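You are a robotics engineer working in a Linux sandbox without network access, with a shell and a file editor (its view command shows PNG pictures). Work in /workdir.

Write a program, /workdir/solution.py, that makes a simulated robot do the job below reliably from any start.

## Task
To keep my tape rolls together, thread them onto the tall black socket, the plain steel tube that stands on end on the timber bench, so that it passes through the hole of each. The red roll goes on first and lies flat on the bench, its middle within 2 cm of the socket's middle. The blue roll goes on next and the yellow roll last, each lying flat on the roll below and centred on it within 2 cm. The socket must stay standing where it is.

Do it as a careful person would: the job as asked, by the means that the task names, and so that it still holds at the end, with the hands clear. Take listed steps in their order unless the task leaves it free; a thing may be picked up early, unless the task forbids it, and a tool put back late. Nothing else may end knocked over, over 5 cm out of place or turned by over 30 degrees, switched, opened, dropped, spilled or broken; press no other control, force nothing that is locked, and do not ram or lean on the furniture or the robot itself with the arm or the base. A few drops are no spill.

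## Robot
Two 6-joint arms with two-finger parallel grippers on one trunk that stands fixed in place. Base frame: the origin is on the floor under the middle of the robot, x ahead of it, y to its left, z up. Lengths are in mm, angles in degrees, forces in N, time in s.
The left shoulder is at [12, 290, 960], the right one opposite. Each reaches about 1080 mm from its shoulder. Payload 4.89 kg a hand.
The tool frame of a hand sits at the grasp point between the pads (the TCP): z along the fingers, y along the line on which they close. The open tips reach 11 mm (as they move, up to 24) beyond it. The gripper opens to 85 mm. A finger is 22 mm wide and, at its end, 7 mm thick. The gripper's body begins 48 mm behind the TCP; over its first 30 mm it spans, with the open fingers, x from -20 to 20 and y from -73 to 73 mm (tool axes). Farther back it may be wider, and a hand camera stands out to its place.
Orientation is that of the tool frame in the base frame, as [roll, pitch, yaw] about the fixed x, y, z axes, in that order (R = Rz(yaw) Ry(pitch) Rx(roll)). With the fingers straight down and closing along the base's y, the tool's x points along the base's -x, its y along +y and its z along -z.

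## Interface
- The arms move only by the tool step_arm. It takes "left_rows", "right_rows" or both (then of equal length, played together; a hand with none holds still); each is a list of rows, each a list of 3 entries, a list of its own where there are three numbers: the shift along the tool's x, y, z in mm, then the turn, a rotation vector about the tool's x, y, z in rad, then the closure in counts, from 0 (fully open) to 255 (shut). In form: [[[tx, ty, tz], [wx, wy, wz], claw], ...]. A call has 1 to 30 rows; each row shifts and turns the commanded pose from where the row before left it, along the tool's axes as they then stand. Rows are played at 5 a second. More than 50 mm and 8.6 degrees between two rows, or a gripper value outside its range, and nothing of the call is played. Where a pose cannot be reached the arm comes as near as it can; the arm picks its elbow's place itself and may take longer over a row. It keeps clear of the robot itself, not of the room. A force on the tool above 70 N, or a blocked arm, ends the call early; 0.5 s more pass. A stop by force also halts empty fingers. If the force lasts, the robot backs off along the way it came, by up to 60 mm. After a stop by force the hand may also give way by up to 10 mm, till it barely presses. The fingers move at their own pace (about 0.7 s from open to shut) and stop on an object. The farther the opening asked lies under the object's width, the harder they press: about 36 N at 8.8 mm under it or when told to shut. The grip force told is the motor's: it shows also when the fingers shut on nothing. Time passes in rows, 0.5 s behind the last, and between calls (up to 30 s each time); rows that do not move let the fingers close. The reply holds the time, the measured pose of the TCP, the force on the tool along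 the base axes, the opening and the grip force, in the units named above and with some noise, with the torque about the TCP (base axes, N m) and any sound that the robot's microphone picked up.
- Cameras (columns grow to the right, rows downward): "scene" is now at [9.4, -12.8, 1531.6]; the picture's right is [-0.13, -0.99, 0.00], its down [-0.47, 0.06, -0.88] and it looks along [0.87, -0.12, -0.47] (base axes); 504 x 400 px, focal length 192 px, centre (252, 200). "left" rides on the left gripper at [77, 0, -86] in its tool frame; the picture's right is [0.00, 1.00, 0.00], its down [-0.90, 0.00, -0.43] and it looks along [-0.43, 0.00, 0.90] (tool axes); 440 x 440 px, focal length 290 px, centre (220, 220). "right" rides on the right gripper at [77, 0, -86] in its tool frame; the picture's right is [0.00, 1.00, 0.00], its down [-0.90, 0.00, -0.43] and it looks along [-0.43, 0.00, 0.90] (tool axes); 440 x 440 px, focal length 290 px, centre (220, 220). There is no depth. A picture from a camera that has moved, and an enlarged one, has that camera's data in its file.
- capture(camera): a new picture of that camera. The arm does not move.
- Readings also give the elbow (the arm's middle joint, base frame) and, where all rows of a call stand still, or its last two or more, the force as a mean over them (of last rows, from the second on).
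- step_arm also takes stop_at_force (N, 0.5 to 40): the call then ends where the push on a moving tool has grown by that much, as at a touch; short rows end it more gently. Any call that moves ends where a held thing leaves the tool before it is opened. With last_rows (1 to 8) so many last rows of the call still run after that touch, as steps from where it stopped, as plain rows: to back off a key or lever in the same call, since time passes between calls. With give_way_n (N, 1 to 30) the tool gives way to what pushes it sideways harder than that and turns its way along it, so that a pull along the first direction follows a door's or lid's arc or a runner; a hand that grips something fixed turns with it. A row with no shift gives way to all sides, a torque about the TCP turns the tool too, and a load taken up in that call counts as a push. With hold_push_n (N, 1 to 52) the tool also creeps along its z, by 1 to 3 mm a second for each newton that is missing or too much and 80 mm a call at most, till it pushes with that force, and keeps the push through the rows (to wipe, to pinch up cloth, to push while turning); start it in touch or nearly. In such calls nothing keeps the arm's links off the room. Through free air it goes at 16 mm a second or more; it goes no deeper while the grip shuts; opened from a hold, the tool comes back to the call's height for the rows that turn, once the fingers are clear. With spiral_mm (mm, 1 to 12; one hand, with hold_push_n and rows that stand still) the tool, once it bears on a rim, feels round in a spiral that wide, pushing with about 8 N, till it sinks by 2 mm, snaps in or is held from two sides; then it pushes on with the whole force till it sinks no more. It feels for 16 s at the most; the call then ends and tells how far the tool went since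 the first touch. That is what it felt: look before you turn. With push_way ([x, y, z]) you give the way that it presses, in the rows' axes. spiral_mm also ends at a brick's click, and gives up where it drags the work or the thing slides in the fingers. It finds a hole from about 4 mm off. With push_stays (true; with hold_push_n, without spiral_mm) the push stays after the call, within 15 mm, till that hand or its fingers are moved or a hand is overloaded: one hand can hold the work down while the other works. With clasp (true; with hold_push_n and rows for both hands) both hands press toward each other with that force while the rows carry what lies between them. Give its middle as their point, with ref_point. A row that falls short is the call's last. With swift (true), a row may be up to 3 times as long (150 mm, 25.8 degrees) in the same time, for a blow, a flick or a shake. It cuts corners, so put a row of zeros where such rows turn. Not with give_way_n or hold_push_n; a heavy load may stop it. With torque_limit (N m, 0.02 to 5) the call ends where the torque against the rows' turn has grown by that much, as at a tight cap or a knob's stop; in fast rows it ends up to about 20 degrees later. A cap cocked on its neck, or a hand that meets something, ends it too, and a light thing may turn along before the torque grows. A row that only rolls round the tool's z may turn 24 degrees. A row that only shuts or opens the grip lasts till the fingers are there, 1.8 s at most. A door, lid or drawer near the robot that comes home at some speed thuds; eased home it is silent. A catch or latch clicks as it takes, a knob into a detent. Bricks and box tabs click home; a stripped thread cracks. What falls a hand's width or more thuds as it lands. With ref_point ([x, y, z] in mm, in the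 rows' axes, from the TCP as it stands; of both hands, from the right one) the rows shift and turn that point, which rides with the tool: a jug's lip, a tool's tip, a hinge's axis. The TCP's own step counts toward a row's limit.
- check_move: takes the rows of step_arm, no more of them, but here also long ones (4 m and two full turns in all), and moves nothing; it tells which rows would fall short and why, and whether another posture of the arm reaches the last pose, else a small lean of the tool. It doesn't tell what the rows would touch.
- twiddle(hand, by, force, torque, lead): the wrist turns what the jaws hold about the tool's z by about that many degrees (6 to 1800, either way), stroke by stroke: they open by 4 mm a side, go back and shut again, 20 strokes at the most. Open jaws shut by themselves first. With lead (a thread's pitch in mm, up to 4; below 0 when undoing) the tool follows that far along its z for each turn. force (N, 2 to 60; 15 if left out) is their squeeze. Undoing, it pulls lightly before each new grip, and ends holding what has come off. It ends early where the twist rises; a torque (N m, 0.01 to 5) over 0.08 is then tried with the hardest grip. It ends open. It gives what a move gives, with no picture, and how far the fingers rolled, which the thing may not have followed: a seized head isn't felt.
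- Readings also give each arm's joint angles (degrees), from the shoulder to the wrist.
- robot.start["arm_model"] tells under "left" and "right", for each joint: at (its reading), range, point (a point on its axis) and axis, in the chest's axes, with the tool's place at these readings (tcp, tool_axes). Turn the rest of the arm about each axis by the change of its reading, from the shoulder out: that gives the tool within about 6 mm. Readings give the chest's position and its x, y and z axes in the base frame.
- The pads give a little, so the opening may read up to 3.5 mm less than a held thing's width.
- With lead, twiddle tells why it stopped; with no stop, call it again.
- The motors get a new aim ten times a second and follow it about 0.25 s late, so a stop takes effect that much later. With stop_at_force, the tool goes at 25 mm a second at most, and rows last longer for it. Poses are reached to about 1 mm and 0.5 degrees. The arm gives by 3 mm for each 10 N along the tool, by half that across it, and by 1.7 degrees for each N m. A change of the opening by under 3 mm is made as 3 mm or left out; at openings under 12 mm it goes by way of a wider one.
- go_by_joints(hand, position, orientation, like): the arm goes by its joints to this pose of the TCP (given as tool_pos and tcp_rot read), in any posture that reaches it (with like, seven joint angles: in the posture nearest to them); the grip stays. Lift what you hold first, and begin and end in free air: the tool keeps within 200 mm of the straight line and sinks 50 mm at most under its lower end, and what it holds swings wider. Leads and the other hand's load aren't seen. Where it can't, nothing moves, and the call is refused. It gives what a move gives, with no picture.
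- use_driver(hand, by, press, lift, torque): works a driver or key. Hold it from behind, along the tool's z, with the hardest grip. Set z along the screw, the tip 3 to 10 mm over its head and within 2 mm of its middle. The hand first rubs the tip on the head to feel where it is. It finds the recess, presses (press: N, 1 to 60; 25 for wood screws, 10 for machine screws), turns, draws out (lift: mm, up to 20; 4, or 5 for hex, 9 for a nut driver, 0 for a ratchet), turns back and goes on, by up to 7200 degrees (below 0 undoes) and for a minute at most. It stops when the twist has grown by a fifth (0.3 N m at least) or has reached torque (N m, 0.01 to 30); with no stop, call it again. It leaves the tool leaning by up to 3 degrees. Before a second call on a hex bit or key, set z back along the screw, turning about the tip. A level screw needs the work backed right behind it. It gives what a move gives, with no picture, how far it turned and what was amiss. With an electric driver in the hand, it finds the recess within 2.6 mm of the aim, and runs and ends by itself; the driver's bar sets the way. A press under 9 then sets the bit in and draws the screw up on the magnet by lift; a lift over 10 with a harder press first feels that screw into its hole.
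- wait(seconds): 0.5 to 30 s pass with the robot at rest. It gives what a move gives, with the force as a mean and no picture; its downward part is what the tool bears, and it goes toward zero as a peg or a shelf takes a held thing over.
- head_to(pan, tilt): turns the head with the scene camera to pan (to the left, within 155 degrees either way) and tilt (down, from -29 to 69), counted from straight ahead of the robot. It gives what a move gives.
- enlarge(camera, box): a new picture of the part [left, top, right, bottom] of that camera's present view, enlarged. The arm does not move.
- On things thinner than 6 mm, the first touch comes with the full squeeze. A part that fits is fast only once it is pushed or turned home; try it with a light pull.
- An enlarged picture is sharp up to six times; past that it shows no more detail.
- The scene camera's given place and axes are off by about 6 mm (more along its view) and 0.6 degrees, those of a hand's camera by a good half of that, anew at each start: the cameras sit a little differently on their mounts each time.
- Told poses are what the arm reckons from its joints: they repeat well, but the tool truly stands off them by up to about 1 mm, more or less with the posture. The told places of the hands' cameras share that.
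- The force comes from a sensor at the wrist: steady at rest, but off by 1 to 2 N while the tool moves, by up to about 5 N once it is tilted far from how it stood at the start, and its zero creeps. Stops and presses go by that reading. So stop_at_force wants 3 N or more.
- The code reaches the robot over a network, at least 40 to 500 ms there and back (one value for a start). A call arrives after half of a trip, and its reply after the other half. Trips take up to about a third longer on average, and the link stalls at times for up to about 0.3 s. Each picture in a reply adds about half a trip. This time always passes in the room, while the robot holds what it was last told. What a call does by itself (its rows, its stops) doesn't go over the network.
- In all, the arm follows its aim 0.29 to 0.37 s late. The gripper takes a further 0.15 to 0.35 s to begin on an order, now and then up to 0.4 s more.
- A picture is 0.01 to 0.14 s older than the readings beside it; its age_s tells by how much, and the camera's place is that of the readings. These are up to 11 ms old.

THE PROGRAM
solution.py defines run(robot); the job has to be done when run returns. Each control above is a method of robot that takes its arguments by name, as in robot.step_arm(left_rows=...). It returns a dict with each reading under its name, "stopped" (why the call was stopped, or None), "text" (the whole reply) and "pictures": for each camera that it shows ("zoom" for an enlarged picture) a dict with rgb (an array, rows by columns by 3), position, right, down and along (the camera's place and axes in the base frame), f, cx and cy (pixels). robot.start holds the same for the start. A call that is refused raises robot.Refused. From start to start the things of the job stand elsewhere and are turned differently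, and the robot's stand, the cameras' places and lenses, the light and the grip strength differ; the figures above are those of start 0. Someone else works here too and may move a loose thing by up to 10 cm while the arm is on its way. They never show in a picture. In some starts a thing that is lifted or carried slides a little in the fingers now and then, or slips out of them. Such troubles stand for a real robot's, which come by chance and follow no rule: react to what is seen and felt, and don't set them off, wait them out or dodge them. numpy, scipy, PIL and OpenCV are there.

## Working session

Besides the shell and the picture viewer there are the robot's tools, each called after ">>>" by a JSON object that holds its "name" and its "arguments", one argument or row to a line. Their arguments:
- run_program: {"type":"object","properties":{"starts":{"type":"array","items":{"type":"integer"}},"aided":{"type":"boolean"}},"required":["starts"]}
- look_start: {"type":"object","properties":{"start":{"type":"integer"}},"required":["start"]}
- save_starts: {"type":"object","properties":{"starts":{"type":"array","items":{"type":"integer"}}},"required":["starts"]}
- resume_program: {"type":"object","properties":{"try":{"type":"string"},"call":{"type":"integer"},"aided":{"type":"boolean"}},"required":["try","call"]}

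Start 0 reads:
time: 0.0
left_tool_pos: [348.4, 171.0, 1301.0]
left_tcp_rot: [-180.0, 0.0, -180.0]
left_contact_force: [0.0, 0.0, 0.0]
left_wrist_torque: [0.0, 0.0, 0.0]
left_width: 85.3
left_grip_force: 0.1
left_joint angles: [20.2, -13.2, 0.0, 77.7, 64.4, 90.0, 20.2]
left_elbow: [-33.9, 446.8, 1374.0]
right_tool_pos: [346.9, -173.5, 1356.2]
right_tcp_rot: [180.0, 0.0, 180.0]
right_contact_force: [0.0, 0.0, 0.0]
right_wrist_torque: [0.0, 0.0, 0.0]
right_width: 85.3
right_grip_force: 0.1
right_joint angles: [19.9, -9.6, 0.0, 65.6, 55.9, 90.0, 19.9]
right_elbow: [-9.0, -438.0, 1379.0]
chest position: [0.1, -0.0, 960.0]
chest axes: [[1.0, -0.0002, 0.0], [0.0002, 1.0, 0.0], [0.0, 0.0, 1.0]]
head pan, tilt: [-7.6, 28.3]
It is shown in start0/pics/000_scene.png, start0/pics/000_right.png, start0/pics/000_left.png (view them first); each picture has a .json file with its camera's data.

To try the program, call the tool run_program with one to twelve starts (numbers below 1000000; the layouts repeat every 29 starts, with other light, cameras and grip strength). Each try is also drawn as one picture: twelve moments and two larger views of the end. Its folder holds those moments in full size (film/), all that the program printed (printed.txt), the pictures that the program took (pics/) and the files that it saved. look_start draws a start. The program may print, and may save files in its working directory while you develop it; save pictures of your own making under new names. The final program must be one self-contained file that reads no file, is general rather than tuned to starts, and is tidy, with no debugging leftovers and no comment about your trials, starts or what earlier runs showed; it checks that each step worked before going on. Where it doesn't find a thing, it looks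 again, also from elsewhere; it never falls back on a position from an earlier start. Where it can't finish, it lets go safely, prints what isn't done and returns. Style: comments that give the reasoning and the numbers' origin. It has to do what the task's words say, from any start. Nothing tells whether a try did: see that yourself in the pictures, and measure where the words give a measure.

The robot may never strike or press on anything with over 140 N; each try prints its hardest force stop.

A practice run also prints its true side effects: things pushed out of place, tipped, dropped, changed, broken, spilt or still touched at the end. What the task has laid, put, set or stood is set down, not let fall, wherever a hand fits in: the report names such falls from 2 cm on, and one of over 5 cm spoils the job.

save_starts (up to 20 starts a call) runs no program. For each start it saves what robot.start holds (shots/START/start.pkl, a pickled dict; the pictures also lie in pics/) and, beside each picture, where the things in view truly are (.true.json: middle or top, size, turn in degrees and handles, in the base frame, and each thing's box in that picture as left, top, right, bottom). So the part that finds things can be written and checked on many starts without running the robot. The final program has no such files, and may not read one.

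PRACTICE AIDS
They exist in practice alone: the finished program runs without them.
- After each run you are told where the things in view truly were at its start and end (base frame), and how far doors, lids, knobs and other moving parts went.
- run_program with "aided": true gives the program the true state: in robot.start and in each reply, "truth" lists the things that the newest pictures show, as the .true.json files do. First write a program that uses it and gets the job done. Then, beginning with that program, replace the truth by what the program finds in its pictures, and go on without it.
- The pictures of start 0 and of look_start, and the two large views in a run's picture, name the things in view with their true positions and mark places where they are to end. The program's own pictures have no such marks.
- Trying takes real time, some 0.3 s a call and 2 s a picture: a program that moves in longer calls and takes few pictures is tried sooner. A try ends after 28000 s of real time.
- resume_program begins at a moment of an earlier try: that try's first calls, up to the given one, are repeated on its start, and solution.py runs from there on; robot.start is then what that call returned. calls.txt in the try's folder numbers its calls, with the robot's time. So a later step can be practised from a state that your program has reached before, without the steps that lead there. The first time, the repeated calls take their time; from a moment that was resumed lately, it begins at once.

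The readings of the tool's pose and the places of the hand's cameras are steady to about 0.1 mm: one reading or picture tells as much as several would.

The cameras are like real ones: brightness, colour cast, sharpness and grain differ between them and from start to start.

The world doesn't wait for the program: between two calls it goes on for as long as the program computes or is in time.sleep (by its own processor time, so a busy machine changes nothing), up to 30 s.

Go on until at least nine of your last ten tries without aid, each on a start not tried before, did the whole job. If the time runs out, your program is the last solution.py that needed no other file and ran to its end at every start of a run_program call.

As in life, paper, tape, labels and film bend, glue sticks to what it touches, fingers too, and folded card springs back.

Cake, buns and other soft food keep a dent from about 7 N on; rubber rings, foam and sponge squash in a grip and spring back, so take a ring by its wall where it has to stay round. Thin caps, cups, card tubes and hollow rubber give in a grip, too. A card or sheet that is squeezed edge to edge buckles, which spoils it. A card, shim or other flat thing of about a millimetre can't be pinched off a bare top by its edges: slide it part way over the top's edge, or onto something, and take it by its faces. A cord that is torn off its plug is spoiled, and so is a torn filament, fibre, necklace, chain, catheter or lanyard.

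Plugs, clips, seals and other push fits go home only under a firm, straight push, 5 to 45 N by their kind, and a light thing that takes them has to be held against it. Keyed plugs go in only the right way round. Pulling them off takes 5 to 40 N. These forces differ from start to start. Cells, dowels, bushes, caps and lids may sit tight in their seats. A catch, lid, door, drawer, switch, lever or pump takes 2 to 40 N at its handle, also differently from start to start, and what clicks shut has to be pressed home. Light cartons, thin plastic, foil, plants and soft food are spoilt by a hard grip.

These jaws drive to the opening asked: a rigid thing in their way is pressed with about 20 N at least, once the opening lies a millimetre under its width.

```bash
cd /workdir; ls -laR . | head -50; cat start0/pics/*.json; nproc; python3 -c "import cv2, scipy, numpy; print(cv2.__version__, scipy.__version__, numpy.__version__)"
```

```text
.:
total 16
drwxr-xr-x  4 agent agent 4096 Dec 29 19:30 .
drwxr-xr-x 22 root  root  4096 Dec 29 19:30 ..
drwxr-xr-x  2 agent agent 4096 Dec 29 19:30 pics
drwxr-xr-x  3 agent agent 4096 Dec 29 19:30 start0

./pics:
total 8
drwxr-xr-x 2 agent agent 4096 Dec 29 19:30 .
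drwxr-xr-x 4 agent agent 4096 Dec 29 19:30 ..

./start0:
total 12
drwxr-xr-x 3 agent agent 4096 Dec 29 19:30 .
drwxr-xr-x 4 agent agent 4096 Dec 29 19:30 ..
drwxr-xr-x 2 agent agent 4096 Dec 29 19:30 pics

./start0/pics:
total 916
drwxr-xr-x 2 agent agent   4096 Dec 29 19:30 .
drwxr-xr-x 3 agent agent   4096 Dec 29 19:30 ..
-rw-r--r-- 1 agent agent    194 Jan  1  1970 000_left.json
-rw-r--r-- 1 agent agent 293049 Jan  1  1970 000_left.png
-rw-r--r-- 1 agent agent    192 Jan  1  1970 000_right.json
-rw-r--r-- 1 agent agent 272526 Jan  1  1970 000_right.png
-rw-r--r-- 1 agent agent    194 Jan  1  1970 000_scene.json
-rw-r--r-- 1 agent agent 344263 Jan  1  1970 000_scene.png
{"position": [271.9, 171.0, 1385.9], "right": [0.0002, 1.0, -0.0011], "down": [0.9036, 0.0002, 0.4285], "along": [0.4285, -0.0011, -0.9036], "f": 290.5, "cx": 220.0, "cy": 220.0, "age_s": 0.043}{"position": [270.8, -173.6, 1441.9], "right": [0.0001, 1.0, -0.0008], "down": [0.9038, 0.0003, 0.428], "along": [0.428, -0.0009, -0.9038], "f": 290.5, "cx": 220.0, "cy": 220.0, "age_s": 0.03}{"position": [9.4, -12.8, 1531.6], "right": [-0.1325, -0.9912, 0.0], "down": [-0.4698, 0.0628, -0.8805], "along": [0.8728, -0.1166, -0.474], "f": 192.2, "cx": 252.0, "cy": 200.0, "age_s": 0.037}2
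4.12.0 1.16.1 2.3.5
```

View /workdir/start0/pics/000_scene.png

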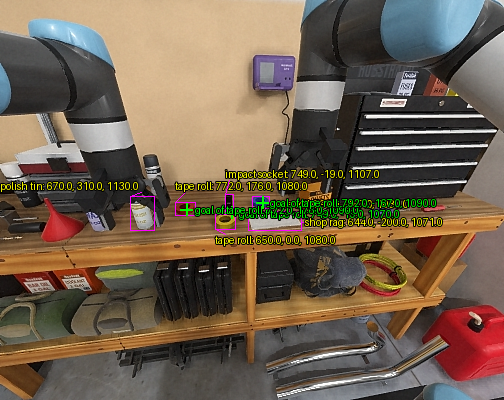

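View /workdir/start0/pics/000_right.png

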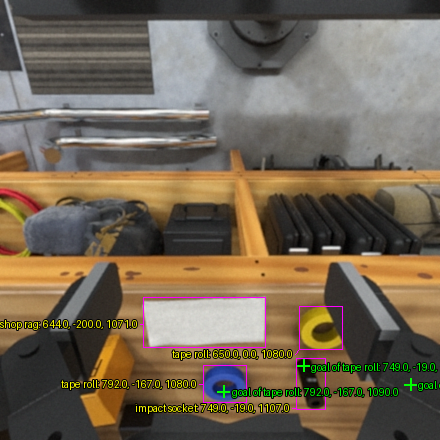

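View /workdir/start0/pics/000_left.png

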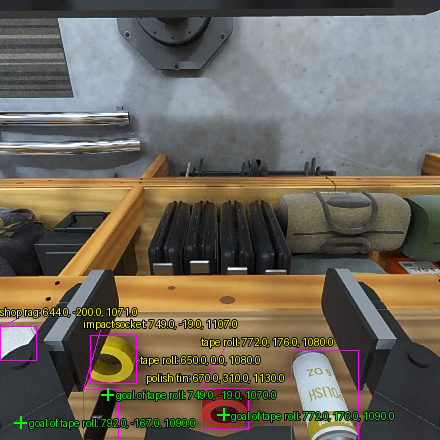

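>>> {"name": "save_starts", "arguments": {
  "starts": [0,1,2,3,4,5,6,7,8,9,10,11,12,13,14,15,16,17,18,19]
}}

```text
shots/0: start.pkl, pics/000_scene.true.json, pics/000_right.true.json, pics/000_left.true.json
shots/1: start.pkl, pics/000_scene.true.json, pics/000_right.true.json, pics/000_left.true.json
shots/2: start.pkl, pics/000_scene.true.json, pics/000_right.true.json, pics/000_left.true.json
shots/3: start.pkl, pics/000_scene.true.json, pics/000_right.true.json, pics/000_left.true.json
shots/4: start.pkl, pics/000_scene.true.json, pics/000_right.true.json, pics/000_left.true.json
shots/5: start.pkl, pics/000_scene.true.json, pics/000_right.true.json, pics/000_left.true.json
shots/6: start.pkl, pics/000_scene.true.json, pics/000_right.true.json, pics/000_left.true.json
shots/7: start.pkl, pics/000_scene.true.json, pics/000_right.true.json, pics/000_left.true.json
shots/8: start.pkl, pics/000_scene.true.json, pics/000_right.true.json, pics/000_left.true.json
shots/9: start.pkl, pics/000_scene.true.json, pics/000_right.true.json, pics/000_left.true.json
shots/10: start.pkl, pics/000_scene.true.json, pics/000_right.true.json, pics/000_left.true.json
shots/11: start.pkl, pics/000_scene.true.json, pics/000_right.true.json, pics/000_left.true.json
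shots/12: start.pkl, pics/000_scene.true.json, pics/000_right.true.json, pics/000_left.true.json
shots/13: start.pkl, pics/000_scene.true.json, pics/000_right.true.json, pics/000_left.true.json
shots/14: start.pkl, pics/000_scene.true.json, pics/000_right.true.json, pics/000_left.true.json
shots/15: start.pkl, pics/000_scene.true.json, pics/000_right.true.json, pics/000_left.true.json
shots/16: start.pkl, pics/000_scene.true.json, pics/000_right.true.json, pics/000_left.true.json
shots/17: start.pkl, pics/000_scene.true.json, pics/000_right.true.json, pics/000_left.true.json
shots/18: start.pkl, pics/000_scene.true.json, pics/000_right.true.json, pics/000_left.true.json
shots/19: start.pkl, pics/000_scene.true.json, pics/000_right.true.json, pics/000_left.true.json
```

>>> {"name": "save_starts", "arguments": {
  "starts": [20,21,22,23,24,25,26,27,28]
}}

```text
shots/20: start.pkl, pics/000_scene.true.json, pics/000_right.true.json, pics/000_left.true.json
shots/21: start.pkl, pics/000_scene.true.json, pics/000_right.true.json, pics/000_left.true.json
shots/22: start.pkl, pics/000_scene.true.json, pics/000_right.true.json, pics/000_left.true.json
shots/23: start.pkl, pics/000_scene.true.json, pics/000_right.true.json, pics/000_left.true.json
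shots/24: start.pkl, pics/000_scene.true.json, pics/000_right.true.json, pics/000_left.true.json
shots/25: start.pkl, pics/000_scene.true.json, pics/000_right.true.json, pics/000_left.true.json
shots/26: start.pkl, pics/000_scene.true.json, pics/000_right.true.json, pics/000_left.true.json
shots/27: start.pkl, pics/000_scene.true.json, pics/000_right.true.json, pics/000_left.true.json
shots/28: start.pkl, pics/000_scene.true.json, pics/000_right.true.json, pics/000_left.true.json
```

```bash
cd /workdir; ls shots/0 shots/0/pics; cat shots/0/pics/000_scene.true.json; python3 -c "
import pickle
s=pickle.load(open('shots/0/start.pkl','rb'))
for k,v in s.items():
    if k=='pictures':
        for c,p in v.items(): print(c,{a:(b if a!='rgb' else b.shape) for a,b in p.items()})
    else: print(k,':',v)
"
```

```text
shots/0:
pics
start.pkl

shots/0/pics:
000_left.json
000_left.png
000_left.true.json
000_right.json
000_right.png
000_right.true.json
000_scene.json
000_scene.png
000_scene.true.json
{"time_s": 0.0, "things": [{"name": "tape roll", "centre": [772.0, 176.0, 1080.0], "size": [80.0, 80.0, 19.0], "yaw": 97.0, "tilt": 0, "foot_top_z": [1070.0, 1089.0], "box": [175, 202, 195, 215]}, {"name": "tape roll", "centre": [792.0, -167.0, 1080.0], "size": [80.0, 80.0, 19.0], "yaw": 116.0, "tilt": 0, "foot_top_z": [1070.0, 1089.0], "box": [252, 196, 269, 208]}, {"name": "tape roll", "centre": [650.0, 0.0, 1080.0], "size": [80.0, 80.0, 19.0], "yaw": -90.0, "tilt": 0, "foot_top_z": [1070.0, 1089.0], "box": [215, 214, 235, 229]}, {"name": "impact socket", "centre": [749.0, -19.0, 1107.0], "size": [31.0, 31.0, 75.0], "yaw": -90.0, "tilt": 0, "foot_top_z": [1070.0, 1145.0], "box": [225, 194, 233, 212]}, {"name": "polish tin", "centre": [670.0, 310.0, 1130.0], "size": [58.0, 58.0, 120.0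], "yaw": -90.0, "tilt": 0, "foot_top_z": [1070.0, 1190.0], "box": [130, 196, 154, 230]}, {"name": "shop rag", "centre": [644.0, -200.0, 1071.0], "corners": [[698.0, -299.0, 1071.0], [691.0, -98.0, 1071.0], [591.0, -101.0, 1071.0], [599.0, -300.0, 1071.0]], "top_z": 1078.0, "own_corners": [[591.0, -101.0, 1071.0], [599.0, -300.0, 1071.0], [604.0, -302.0, 1073.0], [592.0, -104.0, 1074.0]], "lies_open": 0.52, "box": [248, 211, 301, 230]}]}stopped : None
text : time: 0.0
left_tool_pos: [348.4, 171.0, 1301.0]
left_tcp_rot: [-180.0, 0.0, -180.0]
left_contact_force: [0.0, 0.0, 0.0]
left_wrist_torque: [0.0, 0.0, 0.0]
left_width: 85.3
left_grip_force: 0.1
left_joint angles: [20.2, -13.2, 0.0, 77.7, 64.4, 90.0, 20.2]
left_elbow: [-33.9, 446.8, 1374.0]
right_tool_pos: [346.9, -173.5, 1356.2]
right_tcp_rot: [180.0, 0.0, 180.0]
right_contact_force: [0.0, 0.0, 0.0]
right_wrist_torque: [0.0, 0.0, 0.0]
right_width: 85.3
right_grip_force: 0.1
right_joint angles: [19.9, -9.6, 0.0, 65.6, 55.9, 90.0, 19.9]
right_elbow: [-9.0, -438.0, 1379.0]
chest position: [0.1, -0.0, 960.0]
chest axes: [[1.0, -0.0002, 0.0], [0.0002, 1.0, 0.0], [0.0, 0.0, 1.0]]
head pan, tilt: [-7.6, 28.3]
time : 0.0
left_tool_pos : [348.4, 171.0, 1301.0]
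left_tcp_rot : [-180.0, 0.0, -180.0]
left_contact_force : [0.0, 0.0, 0.0]
left_wrist_torque : [0.0, 0.0, 0.0]
left_width : 85.3
left_grip_force : 0.1
left_joint angles : [20.2, -13.2, 0.0, 77.7, 64.4, 90.0, 20.2]
left_elbow : [-33.9, 446.8, 1374.0]
right_tool_pos : [346.9, -173.5, 1356.2]
right_tcp_rot : [180.0, 0.0, 180.0]
right_contact_force : [0.0, 0.0, 0.0]
right_wrist_torque : [0.0, 0.0, 0.0]
right_width : 85.3
right_grip_force : 0.1
right_joint angles : [19.9, -9.6, 0.0, 65.6, 55.9, 90.0, 19.9]
right_elbow : [-9.0, -438.0, 1379.0]
chest position : [0.1, -0.0, 960.0]
chest axes : [[1.0, -0.0002, 0.0], [0.0002, 1.0, 0.0], [0.0, 0.0, 1.0]]
head pan, tilt : [-7.6, 28.3]
scene {'position': array([   9.4,  -12.8, 1531.6]), 'right': array([-0.1325, -0.9912,  0.    ]), 'down': array([-0.4698,  0.0628, -0.8805]), 'along': array([ 0.8728, -0.1166, -0.474 ]), 'f': 192.2, 'cx': 252.0, 'cy': 200.0, 'age_s': 0.037, 'rgb': (400, 504, 3)}
right {'position': array([ 270.8, -173.6, 1441.9]), 'right': array([ 1.e-04,  1.e+00, -8.e-04]), 'down': array([9.038e-01, 3.000e-04, 4.280e-01]), 'along': array([ 4.280e-01, -9.000e-04, -9.038e-01]), 'f': 290.5, 'cx': 220.0, 'cy': 220.0, 'age_s': 0.03, 'rgb': (440, 440, 3)}
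left {'position': array([ 271.9,  171. , 1385.9]), 'right': array([ 2.0e-04,  1.0e+00, -1.1e-03]), 'down': array([9.036e-01, 2.000e-04, 4.285e-01]), 'along': array([ 0.4285, -0.0011, -0.9036]), 'f': 290.5, 'cx': 220.0, 'cy': 220.0, 'age_s': 0.043, 'rgb': (440, 440, 3)}
arm_model : {'left': {'at': [20.17, -13.22, 0.0, 77.65, 64.42, 89.99, 20.15], 'range': [[-170.0, 170.0], [-95.0, 112.0], [0.0, 0.0], [2.0, 164.0], [-66.0, 273.0], [-170.0, 170.0], [-175.0, 175.0]], 'point': [[60.0, 420.0, 0.0], [12.4, 290.5, 0.0], [12.4, 290.5, 0.0], [-33.7, 447.0, 413.7], [298.2, 325.0, 582.9], [254.4, 205.8, 582.9], [348.3, 171.3, 482.9]], 'axis': [[0.0, 0.0, -1.0], [0.3449, 0.9387, 0.0], [0.0, 0.0, 0.0], [0.3449, 0.9387, 0.0], [-0.3449, -0.9387, 0.0], [0.9387, -0.3449, -0.0002], [0.0002, 0.0001, 1.0]], 'slides': [False, False, False, False, False, False, False], 'tcp': [348.2, 171.3, 340.9], 'tool_axes': [[-1.0, 0.0004, 0.0002], [0.0004, 1.0, -0.0001], [-0.0002, -0.0001, -1.0]]}, 'right': {'at': [19.91, -9.63, 0.0, 65.62, 55.95, 89.99, 19.94], 'range': [[-170.0, 170.0], [-95.0, 112.0], [0.0, 0.0], [2.0, 164.0], [-66.0, 273.0], [-170.0, 170.0], [-175.0, 175.0]], 'point': [[60.0, -420.0, 0.0], [13.0, -290.2, 0.0], [13.0, -290.2, 0.0], [-9.2, -437.6, 419.0], [296.3, -327.0, 638.3], [253.0, -207.6, 638.3], [347.0, -173.5, 538.2]], 'axis': [[0.0, 0.0, 1.0], [-0.3405, 0.9402, 0.0], [0.0, 0.0, 0.0], [-0.3405, 0.9402, 0.0], [0.3405, -0.9402, 0.0], [-0.9402, -0.3406, 0.0007], [-0.0007, -0.0001, -1.0]], 'slides': [False, False, False, False, False, False, False], 'tcp': [346.9, -173.5, 396.2], 'tool_axes': [[-1.0, 0.0004, 0.0007], [0.0004, 1.0, -0.0001], [-0.0007, -0.0001, -1.0]]}}
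```

```bash
cd /workdir; cat > show.py <<'E'
import pickle, json, glob
for i in range(29):
    s=pickle.load(open(f'shots/{i}/start.pkl','rb'))
    print('==',i,'L',s['left_tool_pos'],s['left_tcp_rot'],'R',s['right_tool_pos'],s['right_tcp_rot'],'chest',s['chest position'],s['chest axes'][0],'head',s['head pan, tilt'], 'f',s['pictures']['scene']['f'],s['pictures']['left']['f'],s['pictures']['right']['f'], s['pictures']['scene']['position'])
    th={}
    for c in ('scene','left','right'):
        for t in json.load(open(f'shots/{i}/pics/000_{c}.true.json'))['things']:
            th[(t['name'],tuple(t['centre']))]=t
    for t in th.values(): print('    ',t['name'],t['centre'],t.get('size'),t.get('foot_top_z'))
E
python3 show.py
```

```text
== 0 L [348.4, 171.0, 1301.0] [-180.0, 0.0, -180.0] R [346.9, -173.5, 1356.2] [180.0, 0.0, 180.0] chest [0.1, -0.0, 960.0] [1.0, -0.0002, 0.0] head [-7.6, 28.3] f 192.2 290.5 290.5 [   9.4  -12.8 1531.6]
     tape roll [772.0, 176.0, 1080.0] [80.0, 80.0, 19.0] [1070.0, 1089.0]
     tape roll [792.0, -167.0, 1080.0] [80.0, 80.0, 19.0] [1070.0, 1089.0]
     tape roll [650.0, 0.0, 1080.0] [80.0, 80.0, 19.0] [1070.0, 1089.0]
     impact socket [749.0, -19.0, 1107.0] [31.0, 31.0, 75.0] [1070.0, 1145.0]
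     polish tin [670.0, 310.0, 1130.0] [58.0, 58.0, 120.0] [1070.0, 1190.0]
     shop rag [644.0, -200.0, 1071.0] None None
== 1 L [254.0, 547.8, 1321.0] [-180.0, 0.0, 180.0] R [349.9, -168.0, 1322.5] [179.9, 0.1, 180.0] chest [-0.2, 0.0, 960.0] [1.0, 0.0, 0.0] head [-0.4, 23.8] f 259.7 290.5 290.5 [ 1.1800e+01 -8.0000e-01  1.5393e+03]
     tape roll [718.0, 197.0, 1080.0] [80.0, 80.0, 19.0] [1070.0, 1089.0]
     tape roll [848.0, -126.0, 1080.0] [80.0, 80.0, 19.0] [1070.0, 1089.0]
     tape roll [687.0, 74.0, 1080.0] [80.0, 80.0, 19.0] [1070.0, 1089.0]
     impact socket [856.0, -1.0, 1107.0] [31.0, 31.0, 75.0] [1070.0, 1145.0]
     shop rag [694.0, -200.0, 1071.0] None None
== 2 L [374.0, 606.3, 1301.1] [180.0, 0.0, 180.0] R [358.6, -148.3, 1342.8] [179.9, 0.0, 180.0] chest [0.1, 0.1, 960.0] [1.0, 0.0, 0.0] head [-5.1, 34.3] f 243.7 290.5 290.5 [   6.9   -8.2 1521.7]Traceback (most recent call last):
  File "/workdir/show.py", line 8, in <module>
    th[(t['name'],tuple(t['centre']))]=t
                        ~^^^^^^^^^^
KeyError: 'centre'
```

```bash
cd /workdir; mkdir -p v; python3 -c "
from PIL import Image
for k in range(3):
    W=Image.new('RGB',(504*4,400*3))
    for j in range(12):
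        i=k*12+j
        if i<29: W.paste(Image.open(f'shots/{i}/pics/000_scene.png'),(504*(j%4),400*(j//4)))
    W.save(f'v/scenes{k}.png')
"
```

```text
(no output)
```

View /workdir/v/scenes0.png

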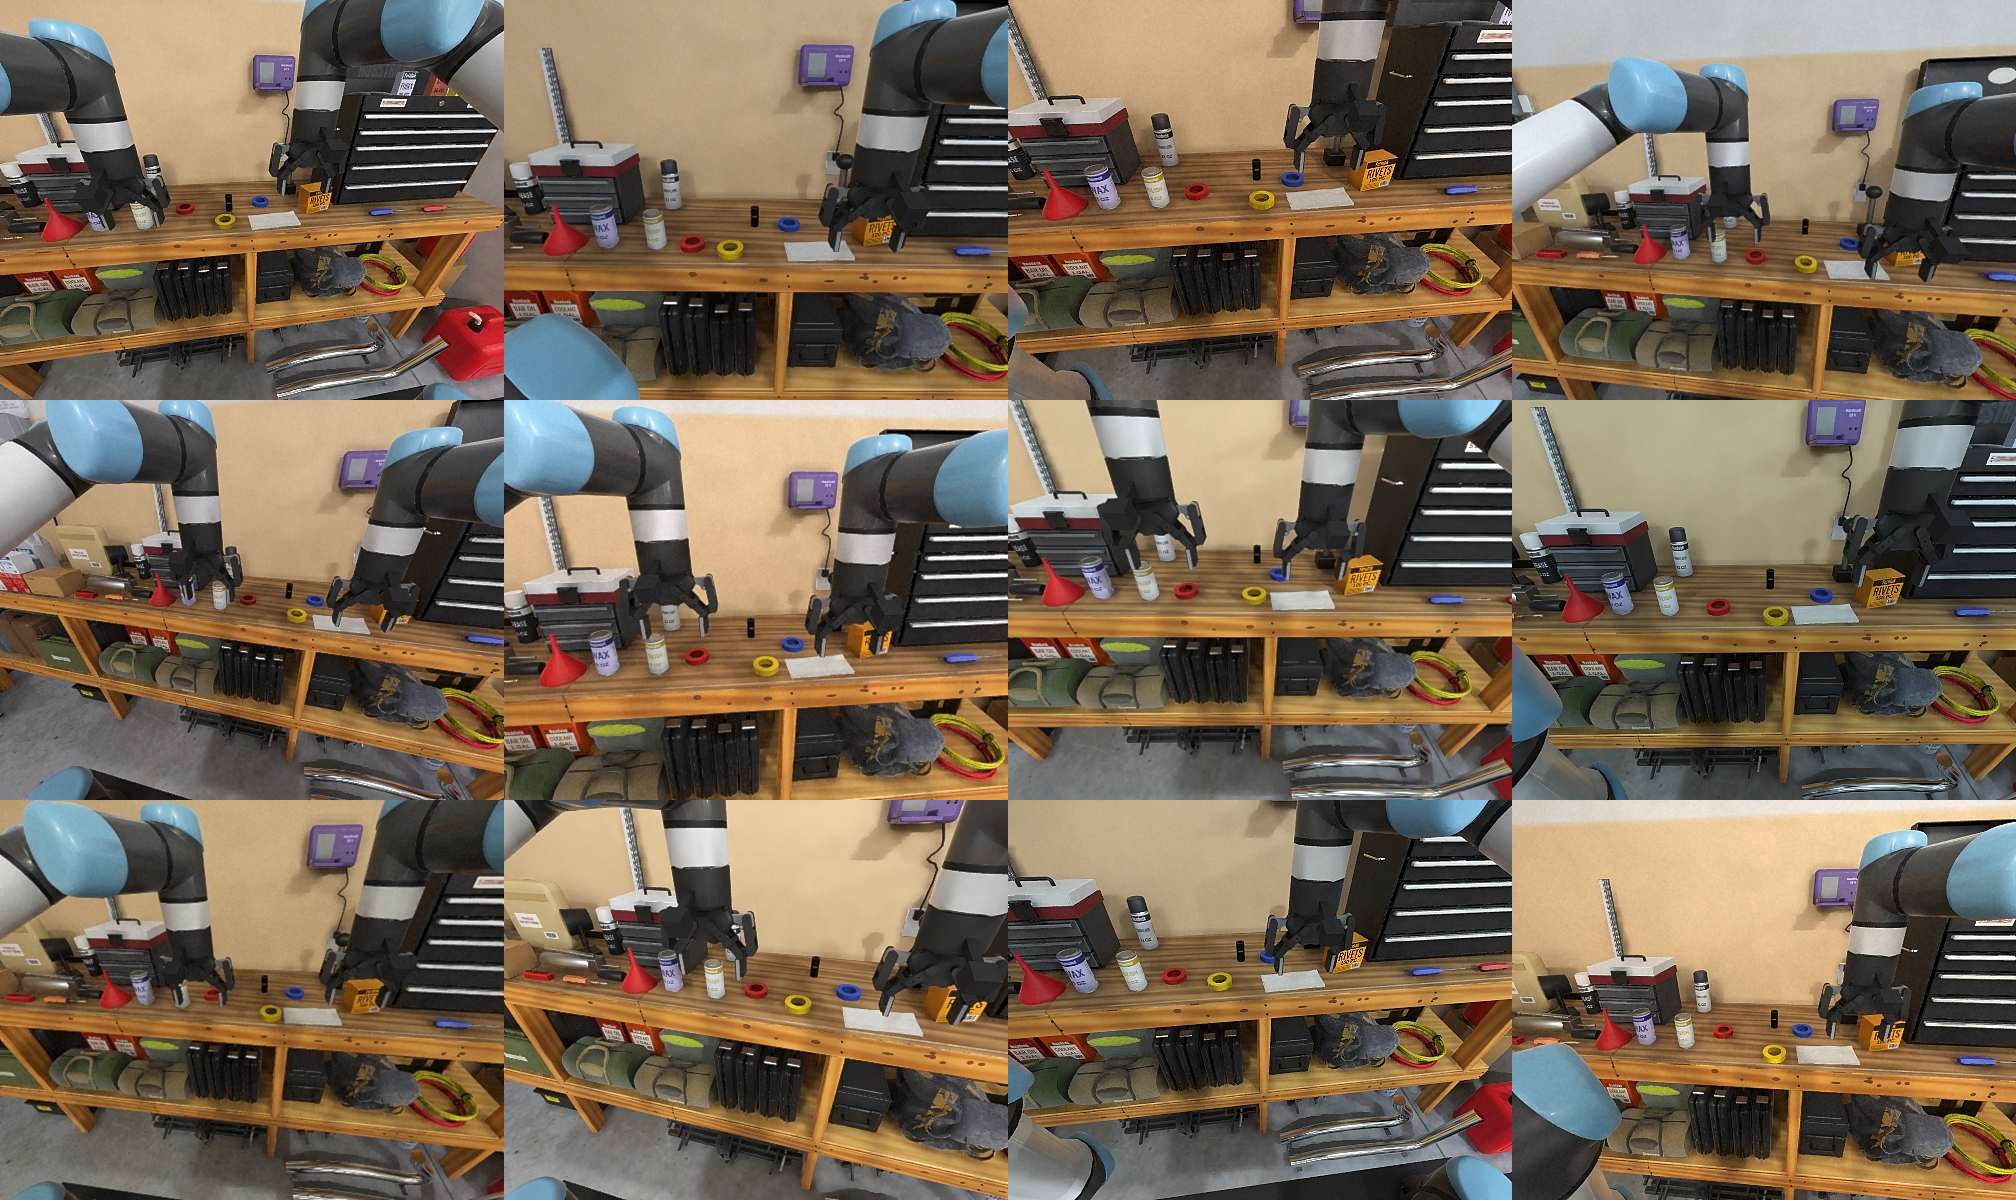

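```bash
cd /workdir; cat > show.py <<'E'
import pickle, json, glob
for i in range(29):
    s=pickle.load(open(f'shots/{i}/start.pkl','rb'))
    print('==',i,'L',s['left_tool_pos'],'R',s['right_tool_pos'],'head',s['head pan, tilt'], 'f',s['pictures']['scene']['f'],s['pictures']['left']['f'],s['pictures']['right']['f'])
    th={}
    for c in ('scene','left','right'):
        for t in json.load(open(f'shots/{i}/pics/000_{c}.true.json'))['things']:
            if 'centre' not in t:
                if i<4: print('   ??',t)
                continue
            th[(t['name'],tuple(t['centre']))]=t
    print('   ','; '.join(f"{t['name'].split()[-1]} {[int(a) for a in t['centre']]}" + (f"{t['size']}" if 'size' in t and t['size'] not in ([80,80,19],[31,31,75],[58,58,120]) else '') for t in th.values()))
E
python3 show.py
```

```text
== 0 L [348.4, 171.0, 1301.0] R [346.9, -173.5, 1356.2] head [-7.6, 28.3] f 192.2 290.5 290.5
    roll [772, 176, 1080]; roll [792, -167, 1080]; roll [650, 0, 1080]; socket [749, -19, 1107]; tin [670, 310, 1130]; rag [644, -200, 1071]
== 1 L [254.0, 547.8, 1321.0] R [349.9, -168.0, 1322.5] head [-0.4, 23.8] f 259.7 290.5 290.5
    roll [718, 197, 1080]; roll [848, -126, 1080]; roll [687, 74, 1080]; socket [856, -1, 1107]; rag [694, -200, 1071]
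== 2 L [374.0, 606.3, 1301.1] R [358.6, -148.3, 1342.8] head [-5.1, 34.3] f 243.7 290.5 290.5
   ?? {'name': 'timber bench middle part', 'top': [810.0, 490.0, 1070.0], 'size': [1200.0, 420.0], 'yaw': -90.0}
   ?? {'name': 'timber bench middle part', 'top': [810.0, 490.0, 1070.0], 'size': [1200.0, 420.0], 'yaw': -90.0}
   ?? {'name': 'timber bench middle part', 'top': [810.0, 490.0, 1070.0], 'size': [1200.0, 420.0], 'yaw': -90.0}
    roll [716, 151, 1080]; roll [763, -186, 1079]; roll [644, -63, 1080]; socket [799, -58, 1107]; funnel [670, 550, 1140][120.0, 120.0, 140.0]; screwdriver [630, 740, 1084][180.0, 32.0, 28.0]; flashlight [682, 670, 1088][100.0, 40.0, 40.0]; tin [680, 420, 1135][62.0, 62.0, 130.0]; rag [644, -250, 1071]; latch [783, 550, 1295]
== 3 L [370.6, 113.6, 1339.9] R [335.8, -194.9, 1300.7] head [5.8, 19.0] f 199.3 290.5 290.5
    roll [684, 117, 1079]; roll [808, -279, 1080]; roll [651, -75, 1080]; socket [908, -98, 1107]; rag [644, -250, 1071]; tin [670, 260, 1130]
== 4 L [343.2, 180.9, 1338.6] R [363.5, -135.5, 1301.1] head [11.4, 28.8] f 194.4 290.5 290.5
    roll [799, 199, 1080]; roll [853, -115, 1080]; roll [708, -30, 1080]; socket [874, 10, 1107]; rag [694, -200, 1071]; tin [720, 310, 1130]
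== 5 L [373.1, 107.6, 1360.0] R [342.5, -181.8, 1329.4] head [-4.4, 21.1] f 242.5 290.5 290.5
    roll [721, 149, 1079]; roll [770, -192, 1080]; roll [649, -79, 1080]; socket [860, -43, 1107]; rag [644, -250, 1071]; tin [670, 260, 1130]
== 6 L [355.7, 153.4, 1353.2] R [374.4, -101.8, 1323.3] head [-0.6, 34.7] f 236.9 290.5 290.5
    roll [689, 243, 1080]; roll [807, -91, 1079]; roll [662, 8, 1080]; socket [930, -2, 1107]; rag [644, -150, 1071]; tin [670, 360, 1130]
== 7 L [369.9, 609.8, 1301.0] R [335.3, -195.1, 1354.0] head [-0.3, 31.5] f 237.0 290.5 290.5
    roll [680, 150, 1080]; roll [751, -214, 1080]; roll [626, -41, 1080]; socket [831, -30, 1107]; funnel [670, 600, 1140][120.0, 120.0, 140.0]; tin [680, 470, 1135][62.0, 62.0, 130.0]; flashlight [683, 720, 1088][100.0, 40.0, 40.0]; screwdriver [630, 790, 1084][180.0, 32.0, 28.0]; latch [783, 600, 1295]; rag [644, -200, 1071]
== 8 L [357.2, 151.4, 1301.1] R [355.8, -155.2, 1323.4] head [6.0, 32.1] f 202.9 290.5 290.5
    roll [747, 255, 1080]; roll [797, -100, 1080]; roll [636, 1, 1080]; socket [817, 35, 1107]; rag [644, -150, 1071]; tin [670, 360, 1130]
== 9 L [349.1, 169.7, 1339.2] R [357.3, -151.0, 1301.0] head [13.2, 34.1] f 250.5 290.5 290.5
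    roll [714, 183, 1080]; roll [770, -120, 1080]; roll [662, 38, 1080]; socket [880, -2, 1107]; rag [644, -200, 1071]; tin [670, 310, 1130]
== 10 L [355.2, 630.7, 1301.4] R [362.4, -138.7, 1300.8] head [-6.5, 39.3] f 234.0 290.5 290.5
    roll [708, 199, 1080]; roll [807, -148, 1080]; roll [658, 44, 1080]; socket [807, -34, 1107]; rag [644, -200, 1071]; funnel [670, 600, 1140][120.0, 120.0, 140.0]; tin [680, 470, 1135][62.0, 62.0, 130.0]; flashlight [683, 720, 1088][100.0, 40.0, 40.0]; screwdriver [630, 790, 1084][180.0, 32.0, 28.0]; latch [783, 600, 1295]
== 11 L [340.3, 647.7, 1301.2] R [365.7, -130.5, 1331.1] head [4.4, 22.4] f 218.3 290.5 290.5
    roll [756, 242, 1080]; roll [787, -78, 1080]; roll [626, 30, 1080]; socket [824, 38, 1107]; rag [644, -150, 1071]; funnel [670, 650, 1140][120.0, 120.0, 140.0]; tin [680, 520, 1135][62.0, 62.0, 130.0]; flashlight [683, 770, 1088][100.0, 40.0, 40.0]; screwdriver [630, 840, 1084][180.0, 32.0, 28.0]; latch [783, 650, 1295]
== 12 L [371.8, 111.5, 1363.3] R [358.1, -149.6, 1300.8] head [-6.0, 29.9] f 261.8 290.5 290.5
    roll [746, 160, 1080]; roll [770, -170, 1080]; roll [663, -75, 1080]; socket [865, -52, 1107]; rag [644, -250, 1071]; tin [670, 260, 1130]
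== 13 L [352.9, 161.3, 1301.0] R [363.0, -136.6, 1300.7] head [-2.8, 34.8] f 257.6 290.5 290.5
    roll [711, 188, 1080]; roll [764, -207, 1080]; roll [680, -47, 1080]; socket [856, -17, 1107]; rag [644, -200, 1071]; tin [670, 310, 1130]
== 14 L [337.9, 190.9, 1300.8] R [373.6, -104.0, 1329.5] head [-9.0, 33.4] f 227.4 290.5 290.5
    roll [758, 156, 1080]; roll [820, -70, 1080]; roll [700, 50, 1080]; socket [808, 25, 1107]; rag [694, -150, 1071]
== 15 L [357.7, 627.3, 1300.8] R [367.8, -124.2, 1352.7] head [13.1, 32.6] f 200.3 290.5 290.5
    roll [722, 195, 1080]; roll [785, -139, 1080]; roll [668, -25, 1080]; socket [844, 2, 1107]; funnel [670, 600, 1140][120.0, 120.0, 140.0]; tin [680, 470, 1135][62.0, 62.0, 130.0]; flashlight [683, 720, 1088][100.0, 40.0, 40.0]; rag [644, -200, 1071]; screwdriver [630, 790, 1084][180.0, 32.0, 28.0]; latch [783, 600, 1295]
== 16 L [363.5, 136.4, 1300.9] R [375.7, -98.7, 1349.9] head [2.5, 37.5] f 189.6 290.5 290.5
    roll [673, 236, 1080]; roll [773, -194, 1080]; roll [649, 115, 1080]; socket [897, 8, 1107]; rag [644, -150, 1071]; tin [670, 360, 1130]
== 17 L [346.4, 174.2, 1301.2] R [364.0, -134.9, 1301.3] head [0.2, 24.3] f 213.1 290.5 290.5
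    roll [681, 121, 1080]; roll [804, -167, 1080]; roll [650, -25, 1080]; socket [834, -9, 1107]; rag [644, -200, 1071]; tin [670, 310, 1130]
== 18 L [328.4, 207.1, 1345.8] R [364.2, -131.9, 1351.7] head [3.5, 22.7] f 249.3 290.5 290.5
    roll [751, 239, 1080]; roll [776, -111, 1079]; roll [661, 32, 1080]; socket [841, 33, 1107]; rag [644, -150, 1071]; tin [670, 360, 1130]
== 19 L [367.2, 125.9, 1327.8] R [347.7, -172.3, 1300.9] head [-4.5, 34.6] f 206.8 290.5 290.5
    roll [667, 159, 1079]; roll [767, -162, 1080]; roll [651, -34, 1080]; socket [882, 5, 1107]; rag [644, -200, 1071]; tin [670, 310, 1130]
== 20 L [353.3, 160.3, 1358.6] R [356.1, -153.7, 1355.9] head [13.7, 25.8] f 198.6 290.5 290.5
    roll [681, 195, 1080]; roll [755, -165, 1080]; roll [628, 26, 1079]; socket [870, 8, 1107]; rag [644, -200, 1071]; tin [670, 310, 1130]
== 21 L [347.9, 637.7, 1301.1] R [348.0, -171.4, 1358.6] head [-4.5, 21.9] f 205.9 290.5 290.5
    roll [685, 204, 1080]; roll [751, -127, 1080]; roll [628, 60, 1080]; socket [771, -16, 1107]; funnel [670, 600, 1140][120.0, 120.0, 140.0]; screwdriver [630, 790, 1084][180.0, 32.0, 28.0]; flashlight [682, 720, 1088][100.0, 40.0, 40.0]; tin [680, 470, 1135][62.0, 62.0, 130.0]; rag [644, -200, 1071]; latch [783, 600, 1295]
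== 22 L [355.2, 157.0, 1337.2] R [361.0, -141.0, 1300.6] head [1.5, 28.6] f 229.4 290.5 290.5
    roll [712, 216, 1080]; roll [753, -204, 1080]; roll [646, 42, 1080]; socket [776, -13, 1107]; rag [644, -200, 1071]; tin [670, 310, 1130]
== 23 L [359.8, 145.5, 1326.8] R [355.3, -155.2, 1300.5] head [-5.7, 23.6] f 218.8 290.5 290.5
    roll [684, 223, 1080]; roll [750, -95, 1080]; roll [668, 37, 1080]; socket [902, 47, 1107]; rag [644, -150, 1071]; tin [670, 360, 1130]; pack [720, -350, 1125][120.0, 70.0, 110.0]
== 24 L [335.4, 194.7, 1301.1] R [378.6, -86.0, 1331.5] head [3.8, 24.6] f 210.2 290.5 290.5
    roll [682, 227, 1080]; roll [801, -66, 1079]; roll [660, 10, 1080]; socket [847, 84, 1107]; rag [644, -150, 1071]; tin [670, 360, 1130]
== 25 L [341.7, 183.9, 1359.7] R [373.2, -106.4, 1300.8] head [3.5, 34.0] f 231.1 290.5 290.5
    roll [726, 190, 1080]; roll [766, -128, 1080]; roll [631, 4, 1080]; socket [749, 5, 1107]; rag [644, -200, 1071]; tin [670, 310, 1130]
== 26 L [352.8, 161.9, 1300.9] R [377.3, -90.8, 1301.1] head [-5.4, 25.6] f 199.6 290.5 290.5
    roll [683, 246, 1080]; roll [782, -98, 1080]; roll [651, 22, 1080]; socket [824, 36, 1107]; rag [644, -150, 1071]; tin [670, 360, 1130]
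== 27 L [394.5, 263.5, 1300.9] R [370.0, -115.8, 1363.0] head [4.7, 28.7] f 198.1 290.5 290.5
    roll [740, 271, 1080]; roll [767, -78, 1080]; roll [621, 131, 1080]; socket [745, 43, 1107]; tin [670, 360, 1130]; rag [644, -150, 1071]; tin [680, 520, 1135][62.0, 62.0, 130.0]
== 28 L [337.3, 653.5, 1300.5] R [365.4, -130.0, 1338.7] head [2.0, 23.6] f 231.6 290.5 290.5
    roll [768, 259, 1080]; roll [783, -125, 1080]; roll [718, 141, 1080]; socket [740, 25, 1107]; funnel [670, 600, 1140][120.0, 120.0, 140.0]; rag [644, -200, 1071]; screwdriver [630, 790, 1084][180.0, 32.0, 28.0]; flashlight [683, 720, 1088][100.0, 40.0, 40.0]; tin [680, 470, 1135][62.0, 62.0, 130.0]; latch [783, 600, 1295]
```

```bash
cd /workdir; cat > kin.py <<'E'
import numpy as np, pickle
from scipy.spatial.transform import Rotation as Rot
def lean(az,tilt):
    a,t=np.radians([az,tilt])
    f=np.array([np.cos(a),np.sin(a),0]);up=np.array([0,0,1.])
    z=f*np.sin(t)-up*np.cos(t); x=f*np.cos(t)+up*np.sin(t)
    return np.column_stack([x,np.cross(z,x),z])
class Arm:
    def __init__(s,start,hand):
        m=start['arm_model'][hand]; C=np.array(start['chest axes']).T; c=np.array(start['chest position'])
        k=[0,1,3,4,5,6]
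        s.at=np.array(m['at'])[k]; s.rng=np.array(m['range'])[k]
        s.pt=np.array(m['point'])[k]@C.T+c; s.ax=np.array(m['axis'])[k]@C.T
        s.ax/=np.linalg.norm(s.ax,axis=1)[:,None]
        s.tcp=C@m['tcp']+c; s.R=C@np.array(m['tool_axes']).T
    def fk(s,q):
        R=np.eye(3);t=np.zeros(3);P=[];A=[]
        for p,a,d in zip(s.pt,s.ax,np.radians(q-s.at)):
            P.append(R@p+t);A.append(R@a)
            r=Rot.from_rotvec(a*d).as_matrix()
            t=t+R@(p-r@p);R=R@r
        return R@s.tcp+t,R@s.R,np.array(P),np.array(A)
    def ik(s,p,R,q):
        q=np.array(q,float)
        for i in range(60):
            pp,RR,P,A=s.fk(q)
            e=np.r_[p-pp,300*Rot.from_matrix(R@RR.T).as_rotvec()]
            if np.linalg.norm(e)<.3: return q
            J=np.vstack([np.cross(A,pp-P).T,300*A.T])
            d=np.degrees(np.linalg.solve(J.T@J+25*np.eye(6),J.T@e))
            q+=d*min(1,20/np.abs(d).max())
        return None
if __name__=='__main__':
    np.set_printoptions(precision=0,suppress=True)
    s=pickle.load(open('shots/0/start.pkl','rb'))
    a=Arm(s,'right')
    for p in ([930,0,1087],[930,0,1180],[908,84,1180],[740,271,1087],[800,199,1087],[808,-279,1087],[626,-41,1087],[700,0,1350]):
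        for tilt in (50,):
            for az in (-40,-20,0,20,40,60):
                q=a.ik(np.array(p),lean(az,tilt),[20,30,90,160,90,-170])
                print(p,tilt,az,q, None if q is None else a.fk(q)[2][3])
E
python3 kin.py
```

```text
[930, 0, 1087] 50 -40 None None
[930, 0, 1087] 50 -20 [  26.   60.   29.  129.  123. -147.] [ 742.  -84. 1179.]
[930, 0, 1087] 50 0 [  22.   52.   45.  145.  107. -165.] [ 730. -143. 1168.]
[930, 0, 1087] 50 20 [  17.   49.   52.  151.   88. -182.] [ 732. -204. 1166.]
[930, 0, 1087] 50 40 [  13.   49.   51.  147.   69. -198.] [ 749. -258. 1170.]
[930, 0, 1087] 50 60 [   9.   53.   43.  132.   53. -218.] [ 778. -299. 1182.]
[930, 0, 1180] 50 -40 None None
[930, 0, 1180] 50 -20 None None
[930, 0, 1180] 50 0 [  22.   52.   32.  132.  107. -165.] [ 730. -143. 1261.]
[930, 0, 1180] 50 20 [  17.   48.   40.  138.   88. -182.] [ 732. -204. 1259.]
[930, 0, 1180] 50 40 [  13.   48.   39.  134.   69. -198.] [ 749. -258. 1263.]
[930, 0, 1180] 50 60 [   9.   53.   27.  118.   53. -218.] [ 778. -299. 1275.]
[908, 84, 1180] 50 -40 None None
[908, 84, 1180] 50 -20 None None
[908, 84, 1180] 50 0 [  28.   62.   13.  121.  111. -161.] [ 721.  -61. 1263.]
[908, 84, 1180] 50 20 [  24.   53.   30.  134.   93. -178.] [ 726. -122. 1259.]
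[908, 84, 1180] 50 40 [  19.   52.   32.  132.   74. -194.] [ 744. -177. 1261.]
[908, 84, 1180] 50 60 [  15.   58.   20.  118.   57. -213.] [ 775. -219. 1271.]
[740, 271, 1087] 50 -40 None None
[740, 271, 1087] 50 -20 None None
[740, 271, 1087] 50 0 [  45.   61.   28.  128.  123. -147.] [ 591.  127. 1178.]
[740, 271, 1087] 50 20 [  42.   53.   44.  145.  106. -166.] [ 600.   68. 1168.]
[740, 271, 1087] 50 40 [  37.   50.   51.  150.   88. -182.] [ 623.   12. 1166.]
[740, 271, 1087] 50 60 [  32.   50.   50.  146.   69. -199.] [ 657.  -34. 1170.]
[800, 199, 1087] 50 -40 None None
[800, 199, 1087] 50 -20 None None
[800, 199, 1087] 50 0 [  39.   57.   36.  136.  119. -153.] [ 637.   54. 1175.]
[800, 199, 1087] 50 20 [  35.   51.   48.  148.  101. -170.] [ 644.   -6. 1167.]
[800, 199, 1087] 50 40 [  30.   48.   53.  151.   82. -186.] [ 665.  -63. 1166.]
[800, 199, 1087] 50 60 [  26.   50.   50.  144.   64. -204.] [ 698. -107. 1172.]
[808, -279, 1087] 50 -40 [  12.   29.   84.  149.  127. -141.] [ 613. -300. 1183.]
[808, -279, 1087] 50 -20 [   7.   24.   92.  164.  110. -162.] [ 581. -350. 1170.]
[808, -279, 1087] 50 0 [   1.   22.   97.  169.   91. -180.] [ 560. -407. 1166.]
[808, -279, 1087] 50 20 [  -6.   21.   98.  166.   71. -197.] [ 553. -462. 1169.]
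[808, -279, 1087] 50 40 [ -11.   22.   94.  153.   54. -218.] [ 564. -508. 1182.]
[808, -279, 1087] 50 60 [ -13.   25.   85.  129.   43. -245.] [ 593. -541. 1210.]
[626, -41, 1087] 50 -40 [  38.   24.   85.  124.  138. -109.] [ 485.  -82. 1218.]
[626, -41, 1087] 50 -20 [  35.   19.   97.  150.  129. -137.] [ 458. -129. 1187.]
[626, -41, 1087] 50 0 [  30.   15.  105.  166.  113. -159.] [ 445. -186. 1171.]
[626, -41, 1087] 50 20 [  23.   12.  110.  172.   93. -178.] [ 443. -247. 1166.]
[626, -41, 1087] 50 40 [  16.   11.  111.  170.   72. -196.] [ 454. -301. 1169.]
[626, -41, 1087] 50 60 [  10.   11.  108.  157.   54. -218.] [ 477. -340. 1182.]
[700, 0, 1350] 50 -40 [  37.   45.   12.   72.  138. -110.] [ 557.  -40. 1479.]
[700, 0, 1350] 50 -20 [  35.   28.   45.  108.  129. -138.] [ 530.  -88. 1449.]
[700, 0, 1350] 50 0 [  30.   21.   58.  125.  113. -159.] [ 518. -145. 1434.]
[700, 0, 1350] 50 20 [  24.   16.   65.  131.   93. -177.] [ 519. -206. 1429.]
[700, 0, 1350] 50 40 [  18.   15.   66.  129.   73. -195.] [ 533. -261. 1431.]
[700, 0, 1350] 50 60 [  13.   18.   61.  117.   56. -215.] [ 559. -302. 1443.]
```

```bash
cd /workdir; cat > mot.py <<'E'
def pose(r,hand):
    return np.array(r[hand+'_tool_pos']),Rot.from_euler('xyz',r[hand+'_tcp_rot'],degrees=True).as_matrix()
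def rows_to(p0,R0,p1,R1,claw,mm=45,deg=8):
    w=Rot.from_matrix(R0.T@R1).as_rotvec()
    n=int(max(1,np.ceil(np.linalg.norm(p1-p0)/mm),np.ceil(np.degrees(np.linalg.norm(w))/deg)))
    R=R0;out=[]
    for i in range(n):
        out.append([(R.T@(p1-p0)/n).tolist(),(w/n).tolist(),claw]);R=R@Rot.from_rotvec(w/n).as_matrix()
    return out
class B:
    def __init__(s,robot): s.robot=robot;s.r=robot.start
    def move(s,hand,p,R,claw=0,mm=45,deg=8,**k):
        rows=rows_to(*pose(s.r,hand),np.array(p,float),R,claw,mm,deg)
        for i in range(0,len(rows),30):
            s.r=s.robot.step_arm(**{hand+'_rows':rows[i:i+30]},**k)
        print('move',np.round(p,1),'->',s.r[hand+'_tool_pos'],s.r[hand+'_tcp_rot'],s.r[hand+'_joint angles'],s.r['stopped'],s.r[hand+'_contact_force'],s.r[hand+'_width'],list(s.r['pictures']),s.r['time'])
        return s.r
E
sed '/^if __name__/,$d' kin.py > solution.py; cat mot.py >> solution.py; cat >> solution.py <<'E'
def run(robot):
    b=B(robot)
    T=robot.start['truth']; print(T)
    T=T['things'] if isinstance(T,dict) else T
    rolls=[np.array(t['centre']) for t in T if t['name']=='tape roll']
    sock=[np.array(t['centre']) for t in T if 'socket' in t['name']][0]
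    p,R=pose(b.r,'left')
    b.move('left',[300,620,1350],R)
    print(b.r['text'])
    p,R=pose(b.r,'right')
    b.move('right',[400,-200,1350],lean(-90,0))
    b.move('right',[450,-200,1350],lean(0,0))
    b.move('right',[680,-100,1340],lean(0,35))
    robot.capture(camera='right')
    b.move('right',[680,150,1340],lean(10,35))
    robot.capture(camera='right')
    b.r=robot.head_to(pan=0,tilt=30)
    r=rolls[0]
    b.move('right',r+[0,0,110],lean(10,50))
    robot.capture(camera='right')
    robot.enlarge(camera='scene',box=[140,100,300,260])
    b.move('right',r+[0,0,40],lean(10,50))
    robot.capture(camera='right')
    b.move('right',r+[0,0,9],lean(10,50),mm=5,stop_at_force=5)
    robot.capture(camera='right')
    b.move('right',r+[0,0,9],lean(10,50),claw=255)
    print(b.r['text'])
    b.move('right',r+[0,0,100],lean(10,50),claw=255)
    robot.capture(camera='right')
    b.move('right',sock+[0,0,37.5+15+19],lean(10,50),claw=255)
    robot.capture(camera='right')
    robot.enlarge(camera='scene',box=[140,100,300,260])
    b.move('right',sock+[0,0,-37.5+15],lean(10,50),claw=255,mm=5,stop_at_force=4)
    robot.capture(camera='right')
    robot.enlarge(camera='scene',box=[140,100,300,260])
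    p,R=pose(b.r,'right')
    b.move('right',p,R,claw=0)
    b.move('right',p+[0,0,100],R,claw=0)
    robot.capture(camera='right')
E
```

```text
(no output)
```

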